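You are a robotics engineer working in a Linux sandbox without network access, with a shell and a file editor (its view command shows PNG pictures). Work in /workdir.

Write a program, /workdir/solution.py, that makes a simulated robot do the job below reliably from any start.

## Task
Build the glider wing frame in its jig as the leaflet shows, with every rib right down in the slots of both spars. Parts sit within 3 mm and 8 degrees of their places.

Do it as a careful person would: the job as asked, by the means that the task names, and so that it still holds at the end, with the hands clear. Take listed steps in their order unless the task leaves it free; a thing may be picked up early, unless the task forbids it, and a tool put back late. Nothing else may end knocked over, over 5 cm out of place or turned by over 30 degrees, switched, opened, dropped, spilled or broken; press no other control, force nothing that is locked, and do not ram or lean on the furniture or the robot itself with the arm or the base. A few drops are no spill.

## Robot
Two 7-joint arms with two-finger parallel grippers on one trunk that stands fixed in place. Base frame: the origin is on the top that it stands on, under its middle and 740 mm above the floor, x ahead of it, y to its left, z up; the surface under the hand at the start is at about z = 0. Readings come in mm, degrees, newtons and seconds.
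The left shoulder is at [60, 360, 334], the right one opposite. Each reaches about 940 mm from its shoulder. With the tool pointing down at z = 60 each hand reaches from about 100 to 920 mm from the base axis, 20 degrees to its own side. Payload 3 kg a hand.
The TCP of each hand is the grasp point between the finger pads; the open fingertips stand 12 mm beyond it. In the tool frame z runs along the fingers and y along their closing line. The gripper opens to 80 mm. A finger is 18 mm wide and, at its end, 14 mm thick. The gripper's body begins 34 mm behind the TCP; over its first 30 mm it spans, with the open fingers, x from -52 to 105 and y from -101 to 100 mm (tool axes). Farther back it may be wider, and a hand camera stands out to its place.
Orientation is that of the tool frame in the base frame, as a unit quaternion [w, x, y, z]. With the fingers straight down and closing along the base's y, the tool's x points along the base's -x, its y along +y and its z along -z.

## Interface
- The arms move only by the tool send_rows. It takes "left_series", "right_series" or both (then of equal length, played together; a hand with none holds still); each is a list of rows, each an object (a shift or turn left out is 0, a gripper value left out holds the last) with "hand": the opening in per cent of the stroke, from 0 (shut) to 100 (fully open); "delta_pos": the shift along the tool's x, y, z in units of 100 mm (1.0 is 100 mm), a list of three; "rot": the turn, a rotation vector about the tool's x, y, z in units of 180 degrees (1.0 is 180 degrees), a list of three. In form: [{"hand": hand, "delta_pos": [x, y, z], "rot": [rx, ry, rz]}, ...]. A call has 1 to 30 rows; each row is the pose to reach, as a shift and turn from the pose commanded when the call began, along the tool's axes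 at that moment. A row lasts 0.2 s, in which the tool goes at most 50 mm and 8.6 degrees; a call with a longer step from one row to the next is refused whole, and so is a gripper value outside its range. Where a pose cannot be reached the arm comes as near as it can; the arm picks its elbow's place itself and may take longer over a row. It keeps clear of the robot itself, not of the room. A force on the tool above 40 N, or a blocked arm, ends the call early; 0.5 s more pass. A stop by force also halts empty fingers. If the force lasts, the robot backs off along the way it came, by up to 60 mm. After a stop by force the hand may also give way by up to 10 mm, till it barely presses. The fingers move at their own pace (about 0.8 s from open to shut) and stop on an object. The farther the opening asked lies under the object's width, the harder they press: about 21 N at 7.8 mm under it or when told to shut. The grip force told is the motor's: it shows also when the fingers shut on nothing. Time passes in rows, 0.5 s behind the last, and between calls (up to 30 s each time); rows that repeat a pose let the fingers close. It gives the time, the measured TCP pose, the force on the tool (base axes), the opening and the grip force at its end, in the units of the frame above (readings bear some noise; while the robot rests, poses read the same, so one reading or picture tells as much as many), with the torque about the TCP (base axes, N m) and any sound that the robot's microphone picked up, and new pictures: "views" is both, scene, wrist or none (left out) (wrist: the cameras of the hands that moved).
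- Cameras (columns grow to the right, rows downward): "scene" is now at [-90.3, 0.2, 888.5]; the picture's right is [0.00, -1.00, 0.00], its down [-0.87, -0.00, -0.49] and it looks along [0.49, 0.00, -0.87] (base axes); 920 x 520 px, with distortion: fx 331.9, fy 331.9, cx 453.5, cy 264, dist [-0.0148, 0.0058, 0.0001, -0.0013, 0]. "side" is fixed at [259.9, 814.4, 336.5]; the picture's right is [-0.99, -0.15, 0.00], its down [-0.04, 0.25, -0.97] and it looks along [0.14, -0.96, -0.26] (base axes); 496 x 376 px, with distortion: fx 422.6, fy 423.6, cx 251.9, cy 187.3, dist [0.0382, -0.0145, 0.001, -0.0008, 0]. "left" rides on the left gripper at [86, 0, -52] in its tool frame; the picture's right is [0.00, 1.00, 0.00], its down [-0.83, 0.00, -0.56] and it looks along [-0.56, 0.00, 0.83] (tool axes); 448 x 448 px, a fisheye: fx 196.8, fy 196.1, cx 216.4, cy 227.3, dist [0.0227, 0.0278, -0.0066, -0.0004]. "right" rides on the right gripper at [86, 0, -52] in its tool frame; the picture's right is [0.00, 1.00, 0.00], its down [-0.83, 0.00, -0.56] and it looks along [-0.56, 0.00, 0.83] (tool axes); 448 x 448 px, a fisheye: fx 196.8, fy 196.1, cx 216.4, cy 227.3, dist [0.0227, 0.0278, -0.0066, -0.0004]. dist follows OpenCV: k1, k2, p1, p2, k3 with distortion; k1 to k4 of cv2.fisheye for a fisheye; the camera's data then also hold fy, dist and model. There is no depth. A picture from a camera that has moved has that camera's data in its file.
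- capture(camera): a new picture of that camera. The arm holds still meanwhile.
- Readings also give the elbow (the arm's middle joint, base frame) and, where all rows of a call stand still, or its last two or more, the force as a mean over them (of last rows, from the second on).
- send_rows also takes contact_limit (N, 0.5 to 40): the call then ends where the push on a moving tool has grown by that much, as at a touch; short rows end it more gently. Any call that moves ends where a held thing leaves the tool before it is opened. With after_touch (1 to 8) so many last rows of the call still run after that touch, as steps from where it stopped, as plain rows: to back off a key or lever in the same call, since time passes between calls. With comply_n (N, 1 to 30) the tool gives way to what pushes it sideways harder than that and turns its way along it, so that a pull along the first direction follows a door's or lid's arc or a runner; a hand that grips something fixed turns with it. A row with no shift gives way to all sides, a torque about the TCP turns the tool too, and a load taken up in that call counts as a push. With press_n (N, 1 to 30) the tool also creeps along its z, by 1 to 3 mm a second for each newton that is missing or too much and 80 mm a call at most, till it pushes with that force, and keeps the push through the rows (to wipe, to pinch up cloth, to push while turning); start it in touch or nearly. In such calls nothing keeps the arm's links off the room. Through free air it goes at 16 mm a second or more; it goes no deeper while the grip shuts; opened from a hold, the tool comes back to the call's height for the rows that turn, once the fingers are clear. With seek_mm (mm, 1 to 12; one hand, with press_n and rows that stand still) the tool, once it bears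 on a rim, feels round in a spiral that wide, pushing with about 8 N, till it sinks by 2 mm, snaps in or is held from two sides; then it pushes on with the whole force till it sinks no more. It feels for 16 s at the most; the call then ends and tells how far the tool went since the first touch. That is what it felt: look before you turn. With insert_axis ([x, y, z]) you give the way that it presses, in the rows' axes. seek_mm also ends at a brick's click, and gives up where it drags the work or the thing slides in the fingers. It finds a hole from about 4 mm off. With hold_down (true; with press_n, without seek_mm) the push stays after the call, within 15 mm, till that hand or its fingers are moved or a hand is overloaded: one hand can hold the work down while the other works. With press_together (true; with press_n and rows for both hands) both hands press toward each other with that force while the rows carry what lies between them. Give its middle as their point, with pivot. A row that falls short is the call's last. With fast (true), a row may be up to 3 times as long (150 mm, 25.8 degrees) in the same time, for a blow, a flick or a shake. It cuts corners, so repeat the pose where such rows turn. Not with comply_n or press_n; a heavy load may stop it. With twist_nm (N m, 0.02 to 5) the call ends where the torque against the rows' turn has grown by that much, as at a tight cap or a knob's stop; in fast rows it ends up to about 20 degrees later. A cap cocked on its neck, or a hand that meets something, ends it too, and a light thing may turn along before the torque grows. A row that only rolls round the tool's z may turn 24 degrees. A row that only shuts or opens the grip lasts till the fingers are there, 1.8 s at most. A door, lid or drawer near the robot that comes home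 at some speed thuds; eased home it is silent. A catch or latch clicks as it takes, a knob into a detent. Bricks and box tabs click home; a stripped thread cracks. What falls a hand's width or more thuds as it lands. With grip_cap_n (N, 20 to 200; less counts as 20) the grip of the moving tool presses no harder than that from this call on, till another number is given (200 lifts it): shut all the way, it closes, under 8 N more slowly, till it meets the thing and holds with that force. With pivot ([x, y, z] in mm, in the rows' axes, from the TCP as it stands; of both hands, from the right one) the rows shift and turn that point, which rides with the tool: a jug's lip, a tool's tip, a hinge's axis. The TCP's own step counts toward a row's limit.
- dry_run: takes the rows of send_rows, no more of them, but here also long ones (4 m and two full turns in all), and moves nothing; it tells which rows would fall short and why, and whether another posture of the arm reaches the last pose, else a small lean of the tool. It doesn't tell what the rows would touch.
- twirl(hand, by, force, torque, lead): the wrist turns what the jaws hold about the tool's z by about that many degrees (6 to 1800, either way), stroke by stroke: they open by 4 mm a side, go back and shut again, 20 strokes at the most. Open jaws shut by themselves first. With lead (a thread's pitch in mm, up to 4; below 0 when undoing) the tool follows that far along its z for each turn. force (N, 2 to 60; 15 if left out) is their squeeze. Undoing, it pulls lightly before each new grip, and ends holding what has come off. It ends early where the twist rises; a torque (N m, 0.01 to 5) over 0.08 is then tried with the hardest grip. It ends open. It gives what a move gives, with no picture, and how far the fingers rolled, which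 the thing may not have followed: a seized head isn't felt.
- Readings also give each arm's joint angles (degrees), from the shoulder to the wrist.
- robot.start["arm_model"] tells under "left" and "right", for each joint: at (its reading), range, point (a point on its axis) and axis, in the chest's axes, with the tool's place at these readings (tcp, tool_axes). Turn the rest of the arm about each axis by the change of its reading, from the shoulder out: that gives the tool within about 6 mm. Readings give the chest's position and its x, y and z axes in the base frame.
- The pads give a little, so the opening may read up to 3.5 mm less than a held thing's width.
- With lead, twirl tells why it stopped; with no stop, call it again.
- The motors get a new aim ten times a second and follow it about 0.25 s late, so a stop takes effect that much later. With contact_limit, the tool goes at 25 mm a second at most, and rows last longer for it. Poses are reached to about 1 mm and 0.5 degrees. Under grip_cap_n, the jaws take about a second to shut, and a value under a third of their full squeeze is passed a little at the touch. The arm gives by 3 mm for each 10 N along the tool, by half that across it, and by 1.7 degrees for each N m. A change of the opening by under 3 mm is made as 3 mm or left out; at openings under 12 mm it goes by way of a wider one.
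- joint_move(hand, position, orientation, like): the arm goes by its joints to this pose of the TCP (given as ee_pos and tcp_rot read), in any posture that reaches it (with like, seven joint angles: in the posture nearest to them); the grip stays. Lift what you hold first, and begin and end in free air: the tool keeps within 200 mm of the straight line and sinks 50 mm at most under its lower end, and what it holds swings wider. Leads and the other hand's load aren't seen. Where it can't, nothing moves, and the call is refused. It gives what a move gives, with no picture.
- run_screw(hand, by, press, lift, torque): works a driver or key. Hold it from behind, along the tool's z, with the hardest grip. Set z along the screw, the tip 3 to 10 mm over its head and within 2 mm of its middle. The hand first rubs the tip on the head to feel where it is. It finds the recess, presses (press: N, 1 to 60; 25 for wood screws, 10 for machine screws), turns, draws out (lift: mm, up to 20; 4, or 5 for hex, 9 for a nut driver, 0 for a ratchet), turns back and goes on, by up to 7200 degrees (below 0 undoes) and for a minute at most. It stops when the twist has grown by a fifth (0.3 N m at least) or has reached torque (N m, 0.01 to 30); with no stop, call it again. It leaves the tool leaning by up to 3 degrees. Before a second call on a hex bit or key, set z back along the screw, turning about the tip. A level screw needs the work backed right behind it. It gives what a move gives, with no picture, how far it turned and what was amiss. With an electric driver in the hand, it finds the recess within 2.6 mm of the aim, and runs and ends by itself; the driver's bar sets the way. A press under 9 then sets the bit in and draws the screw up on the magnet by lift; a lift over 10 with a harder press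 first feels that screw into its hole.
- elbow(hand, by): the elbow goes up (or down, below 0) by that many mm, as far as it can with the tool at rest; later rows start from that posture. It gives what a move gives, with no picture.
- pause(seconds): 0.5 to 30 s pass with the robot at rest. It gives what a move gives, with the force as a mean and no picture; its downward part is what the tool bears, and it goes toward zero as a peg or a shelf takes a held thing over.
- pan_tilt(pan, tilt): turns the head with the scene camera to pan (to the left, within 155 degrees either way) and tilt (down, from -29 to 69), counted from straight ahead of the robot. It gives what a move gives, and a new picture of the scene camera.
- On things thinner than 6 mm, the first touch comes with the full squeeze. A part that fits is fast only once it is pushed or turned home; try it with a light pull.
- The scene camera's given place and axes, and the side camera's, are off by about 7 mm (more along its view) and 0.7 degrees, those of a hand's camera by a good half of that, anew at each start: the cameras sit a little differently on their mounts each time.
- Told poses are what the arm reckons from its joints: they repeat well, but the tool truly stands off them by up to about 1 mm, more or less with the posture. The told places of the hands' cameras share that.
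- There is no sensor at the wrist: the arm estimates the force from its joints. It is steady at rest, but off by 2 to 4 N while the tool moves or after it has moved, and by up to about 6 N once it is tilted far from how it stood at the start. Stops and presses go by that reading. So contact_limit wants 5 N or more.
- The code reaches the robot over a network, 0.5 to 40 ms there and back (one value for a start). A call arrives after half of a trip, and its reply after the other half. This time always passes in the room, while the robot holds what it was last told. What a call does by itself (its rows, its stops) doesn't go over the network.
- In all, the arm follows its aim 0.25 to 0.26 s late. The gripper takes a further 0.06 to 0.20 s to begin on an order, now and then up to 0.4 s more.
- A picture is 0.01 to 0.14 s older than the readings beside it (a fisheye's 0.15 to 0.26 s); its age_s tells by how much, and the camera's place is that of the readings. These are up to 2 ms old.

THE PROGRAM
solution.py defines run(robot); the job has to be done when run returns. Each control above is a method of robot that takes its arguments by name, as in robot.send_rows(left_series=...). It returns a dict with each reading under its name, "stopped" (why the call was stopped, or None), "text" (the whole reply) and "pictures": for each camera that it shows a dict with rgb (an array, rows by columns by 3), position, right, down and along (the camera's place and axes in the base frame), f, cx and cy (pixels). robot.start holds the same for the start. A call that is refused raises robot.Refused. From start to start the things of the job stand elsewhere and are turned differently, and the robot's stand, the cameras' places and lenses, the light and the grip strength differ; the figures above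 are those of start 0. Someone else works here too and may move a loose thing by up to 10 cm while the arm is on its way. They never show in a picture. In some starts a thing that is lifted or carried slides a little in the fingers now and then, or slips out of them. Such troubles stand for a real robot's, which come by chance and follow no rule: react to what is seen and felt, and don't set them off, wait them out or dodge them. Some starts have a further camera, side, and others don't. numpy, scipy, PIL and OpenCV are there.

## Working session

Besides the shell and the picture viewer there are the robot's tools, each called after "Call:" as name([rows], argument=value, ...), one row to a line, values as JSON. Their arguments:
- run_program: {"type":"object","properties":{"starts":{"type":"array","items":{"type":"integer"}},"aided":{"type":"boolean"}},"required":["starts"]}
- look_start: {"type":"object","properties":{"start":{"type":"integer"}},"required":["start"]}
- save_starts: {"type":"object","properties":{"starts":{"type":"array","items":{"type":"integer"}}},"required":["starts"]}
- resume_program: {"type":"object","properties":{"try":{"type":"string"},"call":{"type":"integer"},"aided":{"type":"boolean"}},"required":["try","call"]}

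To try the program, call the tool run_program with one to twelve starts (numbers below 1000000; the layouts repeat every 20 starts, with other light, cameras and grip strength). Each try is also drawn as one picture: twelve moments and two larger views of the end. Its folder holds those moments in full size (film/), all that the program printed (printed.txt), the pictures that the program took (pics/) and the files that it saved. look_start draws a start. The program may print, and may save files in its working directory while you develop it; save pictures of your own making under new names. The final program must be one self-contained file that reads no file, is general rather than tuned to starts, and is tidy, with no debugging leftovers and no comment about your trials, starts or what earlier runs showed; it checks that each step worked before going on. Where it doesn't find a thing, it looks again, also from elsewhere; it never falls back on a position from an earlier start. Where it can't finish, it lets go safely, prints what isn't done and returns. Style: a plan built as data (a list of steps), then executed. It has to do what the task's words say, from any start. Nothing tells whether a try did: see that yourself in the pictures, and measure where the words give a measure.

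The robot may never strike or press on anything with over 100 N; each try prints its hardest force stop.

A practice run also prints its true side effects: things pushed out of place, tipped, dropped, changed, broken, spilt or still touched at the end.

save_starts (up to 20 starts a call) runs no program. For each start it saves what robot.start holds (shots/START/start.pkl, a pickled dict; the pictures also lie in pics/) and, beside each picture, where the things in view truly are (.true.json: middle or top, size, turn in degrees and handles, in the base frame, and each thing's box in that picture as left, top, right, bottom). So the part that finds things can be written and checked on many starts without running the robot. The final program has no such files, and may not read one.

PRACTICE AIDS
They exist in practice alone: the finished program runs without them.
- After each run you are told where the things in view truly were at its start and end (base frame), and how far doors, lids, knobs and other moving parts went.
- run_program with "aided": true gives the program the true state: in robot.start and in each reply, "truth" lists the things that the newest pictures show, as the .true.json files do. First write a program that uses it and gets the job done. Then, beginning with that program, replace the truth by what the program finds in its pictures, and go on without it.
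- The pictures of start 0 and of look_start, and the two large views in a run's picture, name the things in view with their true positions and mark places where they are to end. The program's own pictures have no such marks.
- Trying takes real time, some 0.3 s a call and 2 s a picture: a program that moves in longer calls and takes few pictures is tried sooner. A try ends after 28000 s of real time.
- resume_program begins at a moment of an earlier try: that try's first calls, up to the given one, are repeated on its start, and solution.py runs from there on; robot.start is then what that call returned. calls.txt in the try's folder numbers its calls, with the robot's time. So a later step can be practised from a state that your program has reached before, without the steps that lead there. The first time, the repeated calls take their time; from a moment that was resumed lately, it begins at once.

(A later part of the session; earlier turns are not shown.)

```bash
cd /workdir && cat src/d_arm.py src/c_kit.py
```

```text
# ---------------------------------------------------------------- the arms

HAND_POINTS = Shape(
    Prism([(-102, -100), (102, -100), (102, -48), (98, -39), (88, -33.5), (-88, -33.5), (-98, -39), (-102, -48)], -26, 26, ACROSS),
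    Prism([(26, -100), (108, -85), (108, -45), (72, -45)], -15, 15),
    box(-54, -26, -16, 16, -84, -42),
    Prism([(50 * np.cos(a), 50 * np.sin(a)) for a in np.radians(range(0, 360, 45))], -260, -100, Pose(R=turn(X, 90))),
    spacing=12).points
WRIST_RADIUS = 60
HANDS_APART = 160
ROWS_TO_STOP = 3
FINGER_POINTS = Shape(Prism([(0, 12), (0, -34), (26, -34), (26, -28), (14, -5), (14, 12)], -9, 9, ACROSS), spacing=3).points


def finger_points(opening):
    one = FINGER_POINTS + Y * opening / 2
    return np.r_[one, one * (1, -1, 1)]


def hand_cover(gap):
    """Palm and fingers as they hide things from the hand's camera, a little generous."""
    sections = [(11, gap / 2 - 0.3, gap / 2 + 17, -10, 13.5), (12, gap / 2 + 1, gap / 2 + 28, -36, -9)]
    fingers = [box(-half, half, *sorted((s * inner, s * outer)), z0, z1) for half, inner, outer, z0, z1 in sections for s in (-1, 1)]
    return Shape(*fingers, box(-30, 26, -104, 104, -110, -31), spacing=100)


def attitude(yaw=0, pitch=0, roll=0):
    """The tool pointing down, then turned and leant. Unturned, it has its camera on the robot's side."""
    return turn(Z, yaw) @ turn(Y, pitch) @ turn(X, roll) @ turn(Y, 180)


def heading(tool):
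    return float(np.degrees(np.arctan2(-tool.R[0, 1], tool.R[1, 1])))


class Trouble(Exception):
    """Something did not go as planned."""


class Arm:
    """One arm: its readings, the pose it was last sent to, its camera and what it holds."""

    def __init__(self, robot, side):
        self.robot, self.side = robot, side
        self.sign = 1 if side == 'left' else -1
        self.shoulder, self.bias = np.array([60, 360 * self.sign, 334]), np.zeros(3)
        self.read(robot.start)
        self.aim = self.pose
        self.mount = self.pose.inv() * View(robot.start['pictures'][side]).pose
        self.kind = self.held = self.dropped = None

    def read(self, reply):
        w, *xyz = reply[f'{self.side}_tcp_rot']
        self.pose = Pose(reply[f'{self.side}_ee_pos'] + self.bias, Rotation.from_quat([*xyz, w]).as_matrix())
        self.push = reply[f'{self.side}_force'][2]
        self.gap = reply[f'{self.side}_finger_gap']
        self.joints = list(reply[f'{self.side}_joint angles'])
        self.elbow_out = self.sign * (reply[f'{self.side}_elbow'][1] - self.shoulder[1])

    def correct(self, shift):
        """Shifts all readings, so that both arms agree on where things are."""
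        self.bias, self.pose, self.aim = self.bias + shift, self.pose.shifted(shift), self.aim.shifted(shift)

    def twist(self, tool):
        """About the last joint's angle in this pose."""
        x, y, _ = tool.p - self.shoulder
        return (self.sign * (heading(tool) - np.degrees(np.arctan2(y, x))) + 225) % 360 - 225

    def wrist(self, tool):
        """About where the forearm ends in this pose: the middle of the wrist's hinge, and its two ends."""
        flange, axis = tool((0, 0, -207)), tool.R[:, 2]
        elbow = (self.shoulder + flange) / 2 + (0, -60 * self.sign, 400)
        hinge = unit(np.cross(axis, elbow - flange))
        return flange + 88 * np.cross(hinge, axis) + np.outer((0, -80, 80), hinge)

    def strain(self, tool):
        """By how many mm or degrees the pose lies outside the arm's easy reach.

        Within that, the upper arm hardly leans back and the wrist stays on the shoulder's side of the tool.
        """
        wrist, twist = self.wrist(tool)[0], self.twist(tool)
        reach = wrist - self.shoulder
        span = np.linalg.norm(reach)
        back = np.degrees(np.arcsin(reach[2] / span) + np.arccos(np.clip((span**2 - 47600) / (653 * span), -1, 1))) - 75
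        flip = np.degrees(np.arccos(dot(*unit(tool.inv()([wrist, self.shoulder])[:, :2]))))
        return max(0, 235 - span, span - 690, back - 14, flip - 100, twist - 115, -195 - twist)

    def send(self, poses, opening=None, **options):
        """Sends the tool through the poses, one to a row, and returns the last reply."""
        hand, way = {} if opening is None else {'hand': opening / 0.8}, [self.aim] + poses
        for first in range(0, len(poses), 30):
            some = poses[first:first + 30]
            rows = [{'delta_pos': (step[:3] / 100).tolist(), 'rot': (step[3:] / 180).tolist(), **hand} for step in map(self.aim.to, some)]
            reply = self.robot.send_rows(**{f'{self.side}_series': rows}, **options)
            self.read(reply)
            self.aim = self.pose if reply['stopped'] else some[-1]
            if reply['stopped']:
                break
        if self.kind and self.gap < 2:
            row = np.argmin([self.pose.off(pose)[0] for pose in way])
            self.dropped, self.kind = (self.kind, way[max(row - ROWS_TO_STOP, 0)] * self.held), None
            raise Trouble(f'the {self.dropped[0].name} has slipped out of the fingers')
        return reply

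    def move(self, *goals, pace=45, opening=None, **options):
        """Moves through free air by way of the goals, and checks that the hand has arrived."""
        stopped = self.send(path(self.aim, goals, pace, 8), opening, **options)['stopped']
        if stopped or (self.aim.off(self.pose) > (4, 3)).any():
            self.aim = self.pose
            raise Trouble(f'the {self.side} hand did not arrive ({stopped or "out of reach"})')
        self.aim = self.aim.nudged(0.4 * self.aim.to(self.pose))

    def cruise(self, goals, pace, opening):
        """Moves a long way in stages, between which it keeps the elbow from swinging out."""
        poses = path(self.aim, goals, 0.9 * pace, 7.2)
        while poses:
            swing, lift, roll = self.joints[:3]
            if self.elbow_out > 22 or (abs(roll) > 35 and lift < 20) or (swing > 32 and lift < 5):
                self.unwind(20 if lift > 5 else 0)
            swing = abs(self.joints[0])
            count = int(np.clip(min((45 - self.elbow_out) / max(6, 0.4 * swing), (80 - swing) / 6), 3, 12))
            self.move(*poses[:count], pace=pace, opening=opening)
            poses = poses[count:]

    def unwind(self, lean):
        """Turns the upper arm, with the tool at rest, so that the elbow leans this far to the left when the arm reaches out.

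        Where the arm finds no way to do so, it stays as it is.
        """
        swing, lift, roll = self.joints[:3]
        wanted = lean * self.sign
        if abs(roll - wanted) > 10:
            x, y, z, w = Rotation.from_matrix(self.aim.R).as_quat().tolist()
            with contextlib.suppress(self.robot.Refused):
                self.read(self.robot.joint_move(hand=self.side, position=(self.aim.p - self.bias).tolist(), orientation=[w, x, y, z],
                                                like=[swing + roll - wanted, lift, wanted] + self.joints[3:]))

    def grip(self, opening):
        self.send([self.aim] * 4, opening)

    def let_go(self, opening, away):
        self.kind = None
        self.grip(opening)
        self.move(self.aim.shifted(2 * unit(away)), self.aim.shifted(away), pace=15)

    def look(self):
        view = View(self.send([self.aim] * 2, views='wrist')['pictures'][self.side])
        view.pose, view.covers = self.pose * self.mount, [(hand_cover(self.gap), self.pose)]
        return view

    def press(self, home, goal, force):
        """Sinks straight toward home, till goal mm above it or till it pushes with the force.

        Under a push the arm gives outward from its shoulder, so the aim leans against that.
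        Takes the push off again and returns the height reached.
        """
        rows, ease = (2, 0.5) if self.kind else (4, 2.0)
        free, drift, outward = self.push, np.zeros(3), unit((home.p - self.shoulder) * (1, 1, 0))
        asked = height = self.pose.p[2] - home.p[2]
        while height > goal + 0.7 and asked > goal - 12 and self.push - free < force:
            asked -= np.clip(min(height - goal, 0.3 * (force + 2 - self.push + free)), 1.2, 3)
            drift = (drift - 0.5 * (self.pose.p - home.p) * (1, 1, 0)).clip(-1, 1)
            step = self.aim.to(home.shifted(drift - 0.12 * max(self.push - free, 0) * outward + asked * Z))
            stopped = self.send([self.aim.nudged(step * (n + 1) / rows) for n in range(rows)])['stopped']
            height = min(height, self.pose.p[2] - home.p[2])
            if stopped:
                break
        self.send(between(self.aim, Pose(self.pose.p + ease * Z, self.aim.R), 3, 8))
        return height


# ---------------------------------------------------------------- the kit, as measured

ORANGE = Paint((2.45, 0.49, 0.07), 0.35, darkest=0.25)
WHITE = Paint((1.0, 1.0, 1.0), 0.25, darkest=1.9)
BLUE = Paint((0.19, 0.65, 2.16), 0.4)
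YELLOW = Paint((1.85, 1.1, 0.05), 0.25)
GREEN = Paint((0.7, 1.25, 1.05), 0.14)
LIGHT_WOOD = Paint((1.45, 1.02, 0.53), 0.2, darkest=0.4)
DARK_WOOD = Paint((1.74, 0.83, 0.43), 0.16, brightest=0.7)
BLACK = Paint((1.0, 1.0, 1.0), 0.45, brightest=0.35)
INK = Paint((0.85, 1.1, 1.05), 0.4, brightest=0.55)

# The jig's frame: the origin is on the board, in the middle of the main spar's line; x points to the rear spar.
BOARD_HEIGHT = 9.0
REAR_AT, TUBE_AT, TUBE_SEAT = 62.0, 22.0, 19.0
STATIONS = {30: 200, 90: 180, 150: 160}


def slot(at, width, mouth, floor):
    """Outline of a slot with a chamfered mouth, as met when going round the part."""
    s = np.sign(floor - mouth)
    side = [(width / 2 + 0.8, mouth), (width / 2, mouth + 1.2 * s), (width / 2, floor)]
    return [(at - s * a, b) for a, b in side] + [(at + s * a, b) for a, b in side[::-1]]


def spar_shape(height):
    slots = [p for at in (150, 90, 30, -30, -90, -150) for p in slot(at, 6.8, height, height / 2)]
    return Shape(Prism([(-170, 0), (170, 0), (170, height)] + slots + [(-170, height)], -2.5, 2.5))


def rib_top(x, chord, height):
    """Height of a rib's upper edge at x behind its main notch."""
    s = np.clip(x / chord + 0.3, 0, 1)
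    nose = 0.3 + 0.7 * np.sqrt(np.clip(1 - (1 - s / 0.3) ** 2, 0, 1))
    tail = 0.03 + 9.7 * (0.2969 * s**0.5 - 0.126 * s - 0.3516 * s**2 + 0.2843 * s**3 - 0.1015 * s**4)
    return height * np.where(s < 0.3, nose, tail) + np.interp(s, (0, 0.07, 0.25, 0.43, 0.8, 1), (-0.15, -0.4, 0, -0.25, 0, 0.4))


def rib_shape(chord, height):
    s = np.array([0, .004, .012, .025, .05, .08, .12, .17, .23, .3, .37, .45, .55, .65, .75, .85, .93, 1])
    x = (s - 0.3) * chord
    under = [(a, 0.3 * height * (1 - np.sqrt(1 - (1 - b / 0.17) ** 2))) for a, b in zip(x, s) if 0 < b < 0.18]
    top = [(a, rib_top(a, chord, height)) for a in x[::-1] if abs(a - TUBE_AT) > 7]
    notch = slot(TUBE_AT, 8.8, rib_top(TUBE_AT, chord, height), TUBE_SEAT)
    top = [p for p in top if p[0] > TUBE_AT] + notch + [p for p in top if p[0] < TUBE_AT]
    return Shape(Prism(under + slot(0, 5.8, 0, 10.3) + slot(REAR_AT, 5.8, 0, 7.3) + [(x[-1], 0)] + top, -3, 3))


def strokes(*ends):
    """Points and directions along printed lines, each given by its two ends."""
    rows = [(p, unit(np.subtract(b, a))) for a, b in ends for p in np.linspace(a, b, int(np.linalg.norm(np.subtract(b, a)) / 5) + 1)]
    return np.array(rows).transpose(1, 0, 2)


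def pattern(yes, no):
    """Probes for sweep(): places that have the paint, and places that have not."""
    return np.array([(*p, 1 / len(yes)) for p in yes] + [(*p, -1 / len(no)) for p in no])


def rectangle(x0, x1, y0, y1, z, step=20):
    xs, ys = (np.arange(a + step / 2, b, step) for a, b in ((x0, x1), (y0, y1)))
    return [(x, y, z) for x in xs for y in (y0, y1)] + [(x, y, z) for x in (x0, x1) for y in ys]


def top_pattern(shape):
    """Probes along the top of an upright part, beside it and beyond its ends."""
    x, y, z = shape.points.T
    ridge = [(at, z[np.abs(x - at) < 4].max()) for at in np.linspace(x.min() + 4, x.max() - 4, 14)]
    beyond = [(at + s * d, top) for s, (at, top) in ((-1, ridge[0]), (1, ridge[-1])) for d in (11, 15, 19, 23)]

    def pairs(places, apart):
        return [(at, s * apart, top) for at, top in places for s in (-1, 1)]

    return pattern(pairs(ridge, 0.6 * y.max()), pairs(ridge[::2], y.max() + 7) + pairs(beyond, 0.6 * y.max()))


def borders(panels, scale):
    """Points along the borders of the leaflet's panels, drawn to this scale about their middles."""
    corners = np.array(panels, float)
    corners = scale * corners + (1 - scale) * corners.mean(1, keepdims=True)
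    points = np.concatenate([corners + t * (np.roll(corners, 1, 1) - corners) for t in (0.2, 0.5, 0.8)])
    return SHEET(np.insert(points.reshape(-1, 2), 2, 0, axis=1))


JIG_SHAPE = Shape(box(-75, 155, -195, 195, -BOARD_HEIGHT, 0), spacing=20)
JIG_RIM = Shape(*[box(x, x + 5, -195, 195, -BOARD_HEIGHT, 0) for x in (-75, 150)], spacing=1000)
JIG_PATTERN = pattern(rectangle(-63, 143, -183, 183, 0, 40) + [(x, y, 0) for x in (-10, 10, 23, 52, 72, 85) for y in (-60, 0, 60)],
                      rectangle(-73, 153, -193, 193, 0, 40) + [(x, y, 0) for x in (0, REAR_AT) for y in range(-160, 161, 40)])
JIG_LINES = strokes(*[((a, s * y, 0), (b, s * y, 0)) for y, chord in STATIONS.items() for s in (-1, 1)
                      for a, b in ((5 - 0.3 * chord, -8), (8, 54), (70, 0.7 * chord - 5))],
                    *[((x, a, 0), (x, b, 0)) for x in (0, REAR_AT) for a, b in ((-82, -38), (-22, 22), (38, 82))])

# The rails of the racks beside and behind the jig, which the fingers keep off.
RAILS = Shape(*[box(x0, x1, *sorted((s * y0, s * y1)), -BOARD_HEIGHT, top) for s in (-1, 1)
                for x0, x1, y0, y1, top in ((180, 280, 110, 130, 1), (54, 72, 241, 359, -1), (154, 172, 241, 359, -1))], spacing=20)

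# Beyond the racks the hands stay above the height of a carton, and they never leave the bench sideways.
KEEP_OUT = Shape(*[box(-900, 900, *sorted((s * near, s * 1500)), -100, top) for s in (-1, 1) for near, top in ((415, 45), (475, 1500))],
                 spacing=1000)

# The leaflet's frame: the origin is on the table, under the middle of the sheet's foot; x points away from the reader.
SHEET = Pose((0, 0, 6), turn(Y, -60))
LEAFLET_SHAPE = Shape(box(0, 300, -210, 210, -120, 0, SHEET), box(0, 193, -210, 210, 0, 4), spacing=20)
DARK_PANELS = [[(225, 196), (262, 167), (226, 75), (190, 103)], [(50, 62), (86, 31), (50, -61), (14, -30)],
               [(79, -75), (79, -192), (12, -192), (12, -75)]]
LEAFLET_PATTERN = pattern(borders(DARK_PANELS, 0.85), borders(DARK_PANELS, 1.15))


CUBE_TURNS = Rotation.create_group('O').as_matrix().round()


@dataclass(eq=False)
class Kind:
    """A kind of part. Its frame: x along it, y across it, z up from its underside."""
    name: str
    paint: Paint
    shape: Shape    # the first prism bears the paint
    count: int
    width: float    # between the fingers
    grip: tuple     # where the TCP is on it
    openings: tuple
    leans: list     # (pitch, roll, yaw) that the hand may have on it, the best first
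    reversible: bool = True

    def __post_init__(self):
        self.painted = Shape(self.shape.prisms[0])
        self.pattern = top_pattern(self.painted)
        low, high = self.painted.points.min(0), self.painted.points.max(0)
        self.middle, self.length = (low + high) / 2, high[0] - low[0]
        self.skin = self.shape.prisms[0].skin(7)
        xs, beyond = np.linspace(-0.45, 0.45, 14) * self.length, [s * (self.length / 2 + d) for s in (-1, 1) for d in (10, 15, 20, 25)]
        self.bar = pattern([(x, 0, 0) for x in xs], [(x, y, 0) for x in xs[::2] for y in (-30, 30)] + [(x, 0, 0) for x in beyond])
        self.slender = self.length > 100
        self.sides = [R for R in CUBE_TURNS if R[0, 0] or not self.slender]
        self.tumbles = [R @ turn(X if self.slender else Z, half)
                        for R in self.sides if R[0, 0] >= 0 or not self.reversible for half in (0, 45)]
        self.stations = np.arange(10, self.length - (5 if self.reversible else 30), 16) - self.length / 2 if self.slender else [0]

    def turned(self, pose, yaw):
        """The pose turned about the part's middle."""
        return pose * Pose(self.middle - turn(Z, yaw) @ self.middle, turn(Z, yaw))

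    def twins(self, pose):
        """The poses in which the part looks the same as in this one."""
        return [pose, self.turned(pose, 180)] if self.reversible else [pose]

    def upright(self, pose, ground=BOARD_HEIGHT):
        """The part standing at the height ground, with the place and the turn of this pose."""
        R = turn(Z, pose.yaw)
        return Pose((pose(self.middle) - R @ self.middle) * (1, 1, 0) + ground * Z, R)

    def apart(self, pose, other):
        """How far apart, seen from above, the part's middles are in two poses."""
        return np.linalg.norm((pose(self.middle) - other(self.middle))[:2])

    def alike(self, pose, other):
        """Whether the part lies about the same in two poses, but for a shift along itself."""
        shift = (pose(self.middle) - other(self.middle)) @ pose.R
        return np.linalg.norm(shift[1:]) < 4 and any(twin.off(other)[1] < 15 for twin in self.twins(pose))

    def squared(self, pose):
        """The pose without a slight roll, which the fingers undo. Of a square part, any face will do for the top."""
        roll = np.degrees(np.arctan2(pose.R[2, 1], pose.R[2, 2]))
        lean, slight = ((roll + 45) % 90 - 45, 20) if self.middle[2] == self.width / 2 else (roll, 10)
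        R = pose.R @ turn(X, lean * (abs(lean) > slight) - roll)
        return Pose(pose(self.middle) - R @ self.middle, R)

    def needs_turning(self, held):
        """Whether one hand alone cannot stand up a part that is held so."""
        return self.slender and held.R[2, 2] > -0.5

    def hold(self, R, station):
        """A hold with the tool's axes R, this far along the part from its middle.

        Returns the pose, in the part's frame, of fingertips that just reach both faces to be gripped; and the width between these.
        """
        tips = Pose(self.middle + station * X, R)
        points = tips.inv()(self.shape.points)
        _, y, z = points[np.abs(points[:, 0]) < 9].T
        return tips * Pose((0, (y.min() + y.max()) / 2, max(z[y < y.min() + 1].min(), z[y > y.max() - 1].min()))), np.ptp(y)

    def next_hold(self, held):
        """The hold by which the other hand takes over a part that is held so: a quarter turn nearer its top. None if there is no room."""
        x, _, z = held.inv().R.T
        way = np.sign(x[0])
        station = held.inv().p[0] - self.middle[0] - way * (70 + 110 * max(0, way * z[0]))
        side = max((R for R in self.sides if R[0, 0] == way and abs(R[:, 2] @ z) < 0.5), key=lambda R: R[2, 2])
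        return self.hold(side @ turn(Y, 180), station) if self.stations[0] <= station <= self.stations[-1] else None


def rib_kind(name, paint, chord, height):
    return Kind(name, paint, rib_shape(chord, height), 2, 6, (3.5, 0, 30), (20, 14), PITCHES, reversible=False)


ACROSS = Pose(R=turn(Z, 90))
PITCHES = [(pitch, 0, 0) for pitch in (14, 19, 7)]
ROLLS = [(0, side * roll, 0) for roll in (0, 8, 14, 19, 23, 27) for side in (1, -1)]
ANY_LEANS = sorted(itertools.product((0, 10, -10, -20, -28), (0, 10, -10), (0, 15, -15, 28, -28)),
                   key=lambda lean: np.abs(lean) @ (1, 2, 1))
SADDLE_SHAPE = Shape(Prism([(-20, 0)] + slot(0, 5.8, 0, 15) + [(20, 0), (20, 17), (-20, 17)], -26, 26, ACROSS),
                     box(-10.5, 10.5, -6, 6, 17, 35), box(-15, 15, -6, 6, 17, 20), box(-14.5, 14.5, -2.5, 2.5, 38, 40))

MAIN_SPAR = Kind('main spar', LIGHT_WOOD, spar_shape(20), 1, 5, (0, 0, 20), (22, 27, 16), ROLLS)
REAR_SPAR = Kind('rear spar', DARK_WOOD, spar_shape(14), 1, 5, (0, 0, 14), (22, 16), ROLLS)
ORANGE_RIB = rib_kind('orange rib', ORANGE, 200, 31)
WHITE_RIB = rib_kind('white rib', WHITE, 180, 29)
BLUE_RIB = rib_kind('blue rib', BLUE, 160, 27)
TUBE = Kind('carbon tube', BLACK, Shape(box(-170, 170, -4, 4, 0, 8)), 1, 8, (0, 0, 15), (18, 14, 12), ROLLS)
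SADDLE = Kind('servo saddle', YELLOW, SADDLE_SHAPE, 1, 12, (0, 0, 34), (34,), ANY_LEANS)
KINDS = [MAIN_SPAR, REAR_SPAR, ORANGE_RIB, WHITE_RIB, BLUE_RIB, TUBE, SADDLE]
```

```bash
cd /workdir && sed -n 1,360p src/e_bench.py
```

```text
# ---------------------------------------------------------------- finding, taking and fitting parts

HEAD_TURNS = [(0, 0), (18, -4), (-18, -4), (0, -12)]
LOOSE_SEARCH = [(0, 0), (0, 1.5), (0, -1.5), (-1.5, 0), (1.5, 0), (0, 3), (0, -3)]
RIB_STARTED = 6.8   # no higher than this over its seat, a rib is in the main spar's slot
RIB_ASTRIDE = 10.5  # no higher than this, it has the spar in its notch
MEETING = np.array([380, 0, 145])   # where the hands pass a part from one to the other
SPARE_PLACES = [Pose((x, side * y, z), turn(Z, yaw))
                for x, y, z in ((95, 223, -BOARD_HEIGHT), (345, 300, -BOARD_HEIGHT), (345, 260, -BOARD_HEIGHT), (345, 340, -BOARD_HEIGHT),
                                (290, 300, -BOARD_HEIGHT), (110, 2, 0), (-40, 2, 0))
                for side in (1, -1) for yaw in (0, 180, 90, -90, 45, -45)]
DRAGS = np.array([way * np.array(shift) for shift in ((0, 25, 0), (60, 0, 0), (100, 0, 0), (0, 60, 0), (140, 0, 0)) for way in (1, -1)])


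@dataclass
class Grasp:
    """How to take a part."""
    tool: Pose
    held: Pose              # the part's pose in the tool
    opening: float          # the fingers' gap when open
    width: float            # their gap when shut on the part
    play: float = 1.5       # by how much it may be wider than that
    shortfall: float = 3    # how far short of its pose the tool may stop

    @property
    def up(self):
        return unit(Z - self.tool.R[2, 1] * self.tool.R[:, 1])

    @property
    def ready(self):
        return self.tool.shifted(45 * self.up)


class Bench:
    """What is known of the bench, and the skills for working at it."""

    def __init__(self, robot):
        self.robot = robot
        self.arms = self.left, self.right = Arm(robot, 'left'), Arm(robot, 'right')
        self.head_error = Pose()
        self.jig = self.leaflet = None
        self.loose = {kind: [] for kind in KINDS}
        self.seated = []
        self.astray = False     # whether the part in work, the first loose one of its kind, may lie anyhow
        self.tried = []         # poses of the tool in which it did not get that part
        self.origin = Pose()    # where that part was last lifted
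        self.last_arm = self.left

    # -- what stands where

    def fitted(self):
        """The parts already in their seats, as bodies."""
        return [(kind.shape, self.jig * seat) for kind, seat in self.seated]

    def fixed(self):
        return [(JIG_SHAPE, self.jig), (LEAFLET_SHAPE, self.leaflet)] + self.fitted()

    def lookalikes(self):
        """What has the colours of loose parts but is none."""
        return [(JIG_RIM, self.jig), (LEAFLET_SHAPE, self.leaflet)] + self.fitted()

    def is_seated(self, seat):
        return any(seat is other for _, other in self.seated)

    def missing(self, kind):
        return kind.count - sum(other is kind for other, _ in self.seated)

    def mislay(self, kind, pose):
        """Notes that the part in work has come to lie somewhere about this pose."""
        self.loose[kind].insert(0, kind.upright(pose))
        self.astray = True

    def bodies(self, without=None):
        """All that can hide a part or be knocked, but for the loose part with the pose without."""
        loose = [(kind.shape, pose) for kind, poses in self.loose.items() for pose in poses[:self.missing(kind)] if pose is not without]
        return self.fixed() + [(RAILS, self.jig)] + loose

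    def room(self, arm, tool, points, bodies):
        """How far these points of the tool stay from everything, up to 20 mm; less where the pose strains the arm."""
        wrist, points = clearance(arm.wrist(tool), [(LEAFLET_SHAPE, self.leaflet)]) - WRIST_RADIUS, tool(points)
        hands = np.linalg.norm((tool.p - self.parking(self.other(arm)).p)[:2]) - HANDS_APART
        return min(clearance(points, bodies + [(KEEP_OUT, self.jig)]), points[:, 2].min(), wrist, hands, 20 - 10 * arm.strain(tool))

    # -- moving about

    def arms_for(self, kind, pose):
        """Both arms, first the one that is better placed for the part."""
        return self.arms[::-1] if self.jig.inv()(pose(kind.middle))[1] < -150 else self.arms

    def other(self, arm):
        return self.left if arm is self.right else self.right

    def alone(self, arm):
        """The arm, once the other one is out of its way."""
        self.park(self.other(arm))
        return arm

    def travel(self, arm, goal, opening=None):
        """Takes the hand to the goal by the first of several ways that keeps clear, else by the clearest."""
        def ways():
            yield [goal]
            for height in (120, 300) if arm.kind else (120,):
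                first, last = (pose.shifted(max(0, height - pose.p[2]) * Z) for pose in (start, goal))
                yield [first, last, goal]
                enter, leave = (pose.shifted((175 - self.jig.inv()(pose.p)[0]) * self.jig.R @ X) for pose in (first, last))
                halfway = Pose((enter.p + leave.p) / 2, attitude())
                halfway.R = attitude(arm.sign * ((arm.twist(start) + arm.twist(goal)) / 2 - arm.twist(halfway)))
                yield [first, enter, halfway, leave, last, goal]

        start, bodies = arm.aim, self.bodies()
        points = np.r_[HAND_POINTS, finger_points(max(arm.gap, opening or 0))[::5]]
        if arm.kind:
            points = np.r_[points, arm.held(arm.kind.shape.points[::3])]
        enough = min(self.room(arm, pose, points, bodies) for pose in (start, goal)) - 1
        best = (-np.inf, None)
        for way in ways():
            room = min(self.room(arm, pose, points, bodies) for pose in path(start, way, 25, 15))
            best = max(best, (room, way), key=lambda option: option[0])
            if room >= enough:
                break
        arm.cruise(best[1], 32 if arm.kind else 48, opening)

    def parking(self, arm):
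        return self.jig * Pose((265, 340 * arm.sign, 250), attitude())

    def park(self, *arms):
        for arm in arms:
            if arm.aim.off(self.parking(arm))[0] > 10:
                self.travel(arm, self.parking(arm))
            arm.unwind(20)

    def draw_back(self):
        """Takes both hands from where they began, first toward the robot and then to the sides."""
        for arm in self.arms:
            arm.move(arm.aim.shifted((min(0, 500 - arm.aim.p[0]), 0, 20)), self.parking(arm), opening=22)

    # -- the head's camera

    def head_views(self, first=0):
        """Pictures from the head, each time turned another way."""
        middle = self.jig((150, 0, 0)) if self.jig else 400 * X
        for pan, tilt in HEAD_TURNS[first:] + HEAD_TURNS[:first]:
            reply = self.robot.pan_tilt(pan=float(np.degrees(np.arctan2(middle[1], middle[0] + 90)) + pan), tilt=62 + tilt)
            view = View(reply['pictures']['scene'])
            view.pose = view.pose * self.head_error
            yield view

    def spot_jig(self):
        """A view from the head that shows the jig, and the jig's pose in it."""
        for view in self.head_views():
            for _, rough in sweep([view], GREEN, JIG_PATTERN, [], (450, 0), 400, 3, np.arange(-90, 90, 1.5), (BOARD_HEIGHT,))[:2]:
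                pose, share = fit_lines(JIG_LINES, rough, [view], [], (5, 5, 0, 0, 0, 2), np.zeros(6), (3, 2))
                if share > 0.45:
                    return view, pose
        raise Trouble('the jig is not to be seen')

    def find_jig(self):
        self.jig = self.spot_jig()[1]

    def find_leaflet(self):
        for view in self.head_views():
            for score, pose in sweep([view], INK, LEAFLET_PATTERN, [(JIG_SHAPE, self.jig)], (550, 0), 300, 2, range(-45, 46))[:1]:
                if score > 0.45:
                    self.leaflet = pose
                    return
        raise Trouble('the leaflet is not to be seen')

    def calibrate_head(self):
        """Corrects the head's camera till it sees the jig where the hands' cameras do."""
        view, seen = self.spot_jig()
        told, view.pose = view.pose, self.jig * seen.inv() * view.pose
        fit_lines(JIG_LINES, self.jig, [view], [], np.zeros(6), (7, 7, 10, 0.5, 0.5, 0.5), (2, 2))
        self.head_error = self.head_error * told.inv() * view.pose

    def take_stock(self, attempt=0):
        """Lists for each kind the places where such a part is seen, the likeliest first.

        Later attempts look with the head turned another way, and with the hands' cameras.
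        """
        views = [next(self.head_views(attempt % len(HEAD_TURNS)))]
        if attempt > 1:
            views += [self.left.look(), self.right.look()]
        masks, middle = self.lookalikes() if attempt else self.fixed(), self.jig((170, 0, 0))
        for kind in filter(self.missing, KINDS):
            yaws, lifts = np.arange(-90, 90 if kind.reversible else 270, 1.5), (0 if kind is SADDLE else 8,)
            peaks = [peak for view in views for peak in sweep([view], kind.paint, kind.pattern, masks, middle, 430, 3, yaws, lifts)]
            self.loose[kind] = []
            for score, pose in sorted(peaks, key=lambda peak: -peak[0]):
                taken = [(kind.shape, other) for other in self.loose[kind]] + [(KEEP_OUT, self.jig)]
                on_bench = abs(self.jig.inv()(pose(kind.shape.points))[:, 0] - 180).max() < 380
                if score > 0.3 and on_bench and clearance(pose([kind.middle]), taken) > 10:
                    self.loose[kind].append(pose if abs(pose.yaw) <= 90 else kind.turned(pose, 180))

    # -- the hands' cameras

    def feel_board(self, side):
        """Touches a bare spot of the jig's board with a hand's fingertips: this fixes the height of that arm's readings."""
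        arm = getattr(self, side)
        for x in (90, 30, 125):
            height = self.touch_down(arm, self.jig * Pose((x, 0, 12), attitude()), 0)
            arm.move(arm.aim.shifted(45 * Z), pace=15)
            if abs(height) < 2.5:
                return arm.correct(-height * Z)
        raise Trouble(f"the {side} hand does not feel the jig's board")

    def calibrate(self, side):
        """Shows the jig's lines to a hand's camera from several sides: this fixes both the camera and the jig."""
        arm = getattr(self, side)
        for height in (90, 125):
            views = []
            for yaw, pitch in ((-55, 25), (0, 14), (90, 28), (90, -15)):
                R = attitude(-arm.sign * yaw, pitch)
                self.travel(arm, self.jig * Pose((45, 0, height) + turn(Z, -arm.sign * yaw) @ (pitch + 20, 0, 0), R))
                views.append(arm.look())
            yaws = self.jig.yaw + np.arange(-4, 4.1, 0.5)
            for _, rough in sweep(views, GREEN, JIG_PATTERN, [], self.jig.p, 50, 1.5, yaws, (BOARD_HEIGHT,))[:1]:
                pose, share = fit_lines(JIG_LINES, rough, views, [], (10, 10, 0, 0, 0, 2), (4, 4, 4, 0.5, 0.5, 0.5), (12, 6, 3, 2))
                if share > 0.6:
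                    arm.mount = arm.pose.inv() * views[-1].pose
                    if arm is self.left:
                        self.jig = pose
                    arm.correct(self.jig.p - pose.p)
                    self.park(arm)
                    return
        raise Trouble(f"the {side} hand's camera does not make out the jig's lines")

    def viewpoint(self, arm, kind, pose, views=()):
        """A pose of the tool from which its camera sees the whole part, from above and from one side: another side than in the views."""
        points, bodies, cover = np.r_[HAND_POINTS, finger_points(arm.gap)[::5]], self.bodies(), hand_cover(arm.gap)
        part, options = pose(kind.shape.points[::7]), []
        for yaw, pitch, bearing, height in itertools.product(range(0, 360, 45), (0, 14), range(0, 360, 45), (140, 175)):
            R = attitude(pose.yaw + yaw, pitch)
            tool = Pose(pose(kind.middle + 75 * turn(Z, bearing) @ Y) + height * Z - R @ arm.mount.p, R)
            camera = tool * arm.mount
            seen = (unit(part - camera.p) @ camera.R[:, 2] > 0.55) & ~hidden(part, camera.p, [(cover, tool)])
            cost = 30 * (1 - seen.mean()) + 0.03 * (height - 140) + 4 * min(bearing % 180, -bearing % 180) / 45
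            cost += sum(8 * (1 - ramp(abs((camera.p - view.pose.p) @ pose.R @ Y), 0, 100)) for view in views)
            cost += 0.01 * abs(arm.twist(tool)) + 0.005 * np.linalg.norm(tool.p - self.jig((100, 0, 0)))
            options.append((self.room(arm, tool, points, bodies) - cost, tool))
        merit, tool = max(options, key=lambda option: option[0])
        if merit < 0:
            raise Trouble(f'there is no room to look at the {kind.name}')
        return tool

    def match(self, kind, pose, views, others):
        """Fits an upright part that stands within a few mm of the pose. Returns its pose and how well it fits."""
        yaw = 600 / kind.length
        for spans, blur in (((8, 5, 7, 0, 0, yaw), 1.5), ((3, 1.5, 2.5, 0, 0, yaw / 3), 1), ((12, 0, 0, 0, 0, 0), 1)):
            pose = align(kind.painted, kind.paint, pose, views, others + [(kind.shape, pose)], spans, blur)
        return refine(kind.shape, pose, views, others, (2, 2, 2, 0.5, 0.2, 2))

    def look_at(self, kind, pose, views=()):
        """A view of the upright part in this pose, from another side than the views."""
        arm = self.alone(self.arms_for(kind, pose)[0])
        self.travel(arm, self.viewpoint(arm, kind, pose, views), kind.openings[0])
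        return arm.look()

    def recognise(self, kind, near, others):
        """The pose of a part that stands upright within a hand's width or so of the pose near, or None."""
        for _ in range(3):
            view, yaws = self.look_at(kind, near), np.arange(0, 180 if kind.reversible else 360, 1.0)
            peaks = [peak for lift in (0, 8) for _, peak in
                     sweep([view], kind.paint, kind.pattern, self.lookalikes(), near(kind.middle), 170, 2, yaws, (lift,))[:2]]
            turns = (0, 90) if kind is SADDLE else (0,) if kind.reversible else (0, 180)
            fits = [self.match(kind, kind.turned(start, yaw), [view], others) for start in [near] + peaks for yaw in turns]
            pose, share = max((fit for fit in fits if fit[0].p[2] < BOARD_HEIGHT + 4), key=lambda fit: fit[1], default=(near, 0))
            if share < 0.5:
                return None
            if kind.apart(pose, near) < 40:
                return pose
            near = pose

    def locate(self, kind, near, others):
        """The pose of a part that lies anyhow within two hands' widths of the pose near, or None."""
        alike = [body for body in others if body[0] is kind.shape]
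        masks = [(JIG_RIM, self.jig), (LEAFLET_SHAPE, self.leaflet)] + alike
        best, views = (near, 0), []
        for again in range(4):
            aim = kind.upright(best[0])
            for _ in range(2):
                views.append(self.look_at(kind, aim, views))
            fits = [(pose, score) for pose, score in make_out(kind, views, [best[0], self.origin], masks, others)
                    if all(kind.apart(pose, other) > 6 for _, other in alike)]
            pose, score = fits[0] if fits else (near, 0)
            if again and score > 0.45 and kind.apart(pose, best[0]) < 40:
                return kind.squared(pose)
            best = max(best, (pose, score), key=lambda fit: fit[1])
            views = views if kind.apart(best[0], aim) < 50 and len(views) < 4 else []

    def confirm(self, kind, view, pose, others):
        """Corrects the part's place across and its turn in a view along it. Returns its pose and how well it fits."""
        pose = align(kind.painted, kind.paint, pose, [view], others + [(kind.shape, pose)], (0, 2, 0, 0, 0, 150 / kind.length))
        return refine(kind.shape, pose, [view], others, (0.2, 2, 0.1, 0.5, 0.1, 2))

    def jig_in(self, view, parts, others):
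        """The jig's pose as the view shows it by these seated parts. That takes the arm's own error out of a measurement."""
        if len(parts) < 2:
            return self.jig
        return refine(joined([(kind.shape, seat) for kind, seat in parts]), self.jig, [view], others, (1, 1, 0.3, 0, 0, 0.2))[0]

    # -- taking a part

    def untried(self, tool):
        return not any(np.linalg.norm(tool.p - other.p) < 20 and abs(tool.R[:, 1] @ other.R[:, 1]) > 0.9 for other in self.tried)

    def plan_grasp(self, arm, kind, pose, others, seat, least=0.25):
        """The grasp of an upright part with enough room, both here and at the seat, that leans least; None if there is none."""
        if (np.abs(pose.R[2] - Z) > (0.2, 0.09, 1)).any():
            return None
        options = []
        for way, (rank, (pitch, roll, yaw)) in itertools.product(kind.twins(pose), enumerate(kind.leans)):
            held, slope = Pose(kind.grip, attitude(0, pitch)).inv(), np.degrees(np.arcsin(-way.R[2, 0]))
            rise = kind.width / 2 * abs(np.sin(np.radians(roll)))
            tipped = Pose(way.p + rise * Z, turn(Z, way.yaw + yaw) @ turn(Y, slope) @ turn(X, roll))
            tool = tipped * held.inv()
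            hand = min(self.room(arm, at, HAND_POINTS, others) for at in (tool, tool.shifted(45 * tipped.R @ Z)))
            if seat:
                hand = min(hand, self.room(arm, self.seat_for(arm, kind, seat, held) * held.inv(), HAND_POINTS, self.fixed()))
            for opening, aside in itertools.product(kind.openings, (0, 1, -1)):
                grasp = Grasp(tool * Pose(aside * Y), held, opening, kind.width)
                tips = grasp.tool(finger_points(opening))
                fingers = min(clearance(tips, others + [(kind.shape, pose)]), tips[:, 2].min())
                options.append((min(hand / 10, fingers / 2.5, 1) - 0.005 * rank - 0.05 * abs(aside) - 1e-4 * abs(arm.twist(tool)), grasp))
        merit, grasp = max(options, key=lambda option: option[0])
        return grasp if merit > least and self.untried(grasp.tool) else None

    def seat_for(self, arm, kind, seat, held):
        """The part's pose in its seat, the way round that suits the arm."""
        return min(kind.twins(self.jig * seat), key=lambda pose: abs(arm.twist(pose * held.inv())))

    def pick(self, kind, seat):
        """Takes a loose part of the kind, ready to go into the seat, and returns the arm that holds it.

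        Of two ribs it takes the one across the jig from the seat. A place where the hand finds nothing is struck off.
        """
        self.park(*self.arms)
        places = self.loose[kind]
        for _ in range(8):
            if not places:
                break
            if not self.astray:
                first = min(places[:self.missing(kind)], key=lambda place: self.jig.inv()(place.p)[1] * seat.p[1])
                places.sort(key=lambda place: place is not first)
            others = self.bodies(without=places[0])
            places[0] = pose = not self.astray and self.recognise(kind, places[0], others) or self.locate(kind, places[0], others)
            was_astray, self.astray = self.astray, bool(pose)
            if not pose:
                del places[0]
                if was_astray:
                    break
                continue
            arm, grasp = next(((arm, grasp) for arm in self.arms_for(kind, pose)
                               if (grasp := self.plan_grasp(arm, kind, pose, others, seat))), (None, None))
            if not grasp:
                self.bring_up(kind, pose, others, seat)
                continue
            self.travel(self.alone(arm), grasp.ready, grasp.opening)
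            pose, share = self.confirm(kind, arm.look(), pose, others)
            if share > 0.35 or was_astray:
                self.take(arm, kind, share > 0.35 and self.plan_grasp(arm, kind, pose, others, seat) or grasp)
```

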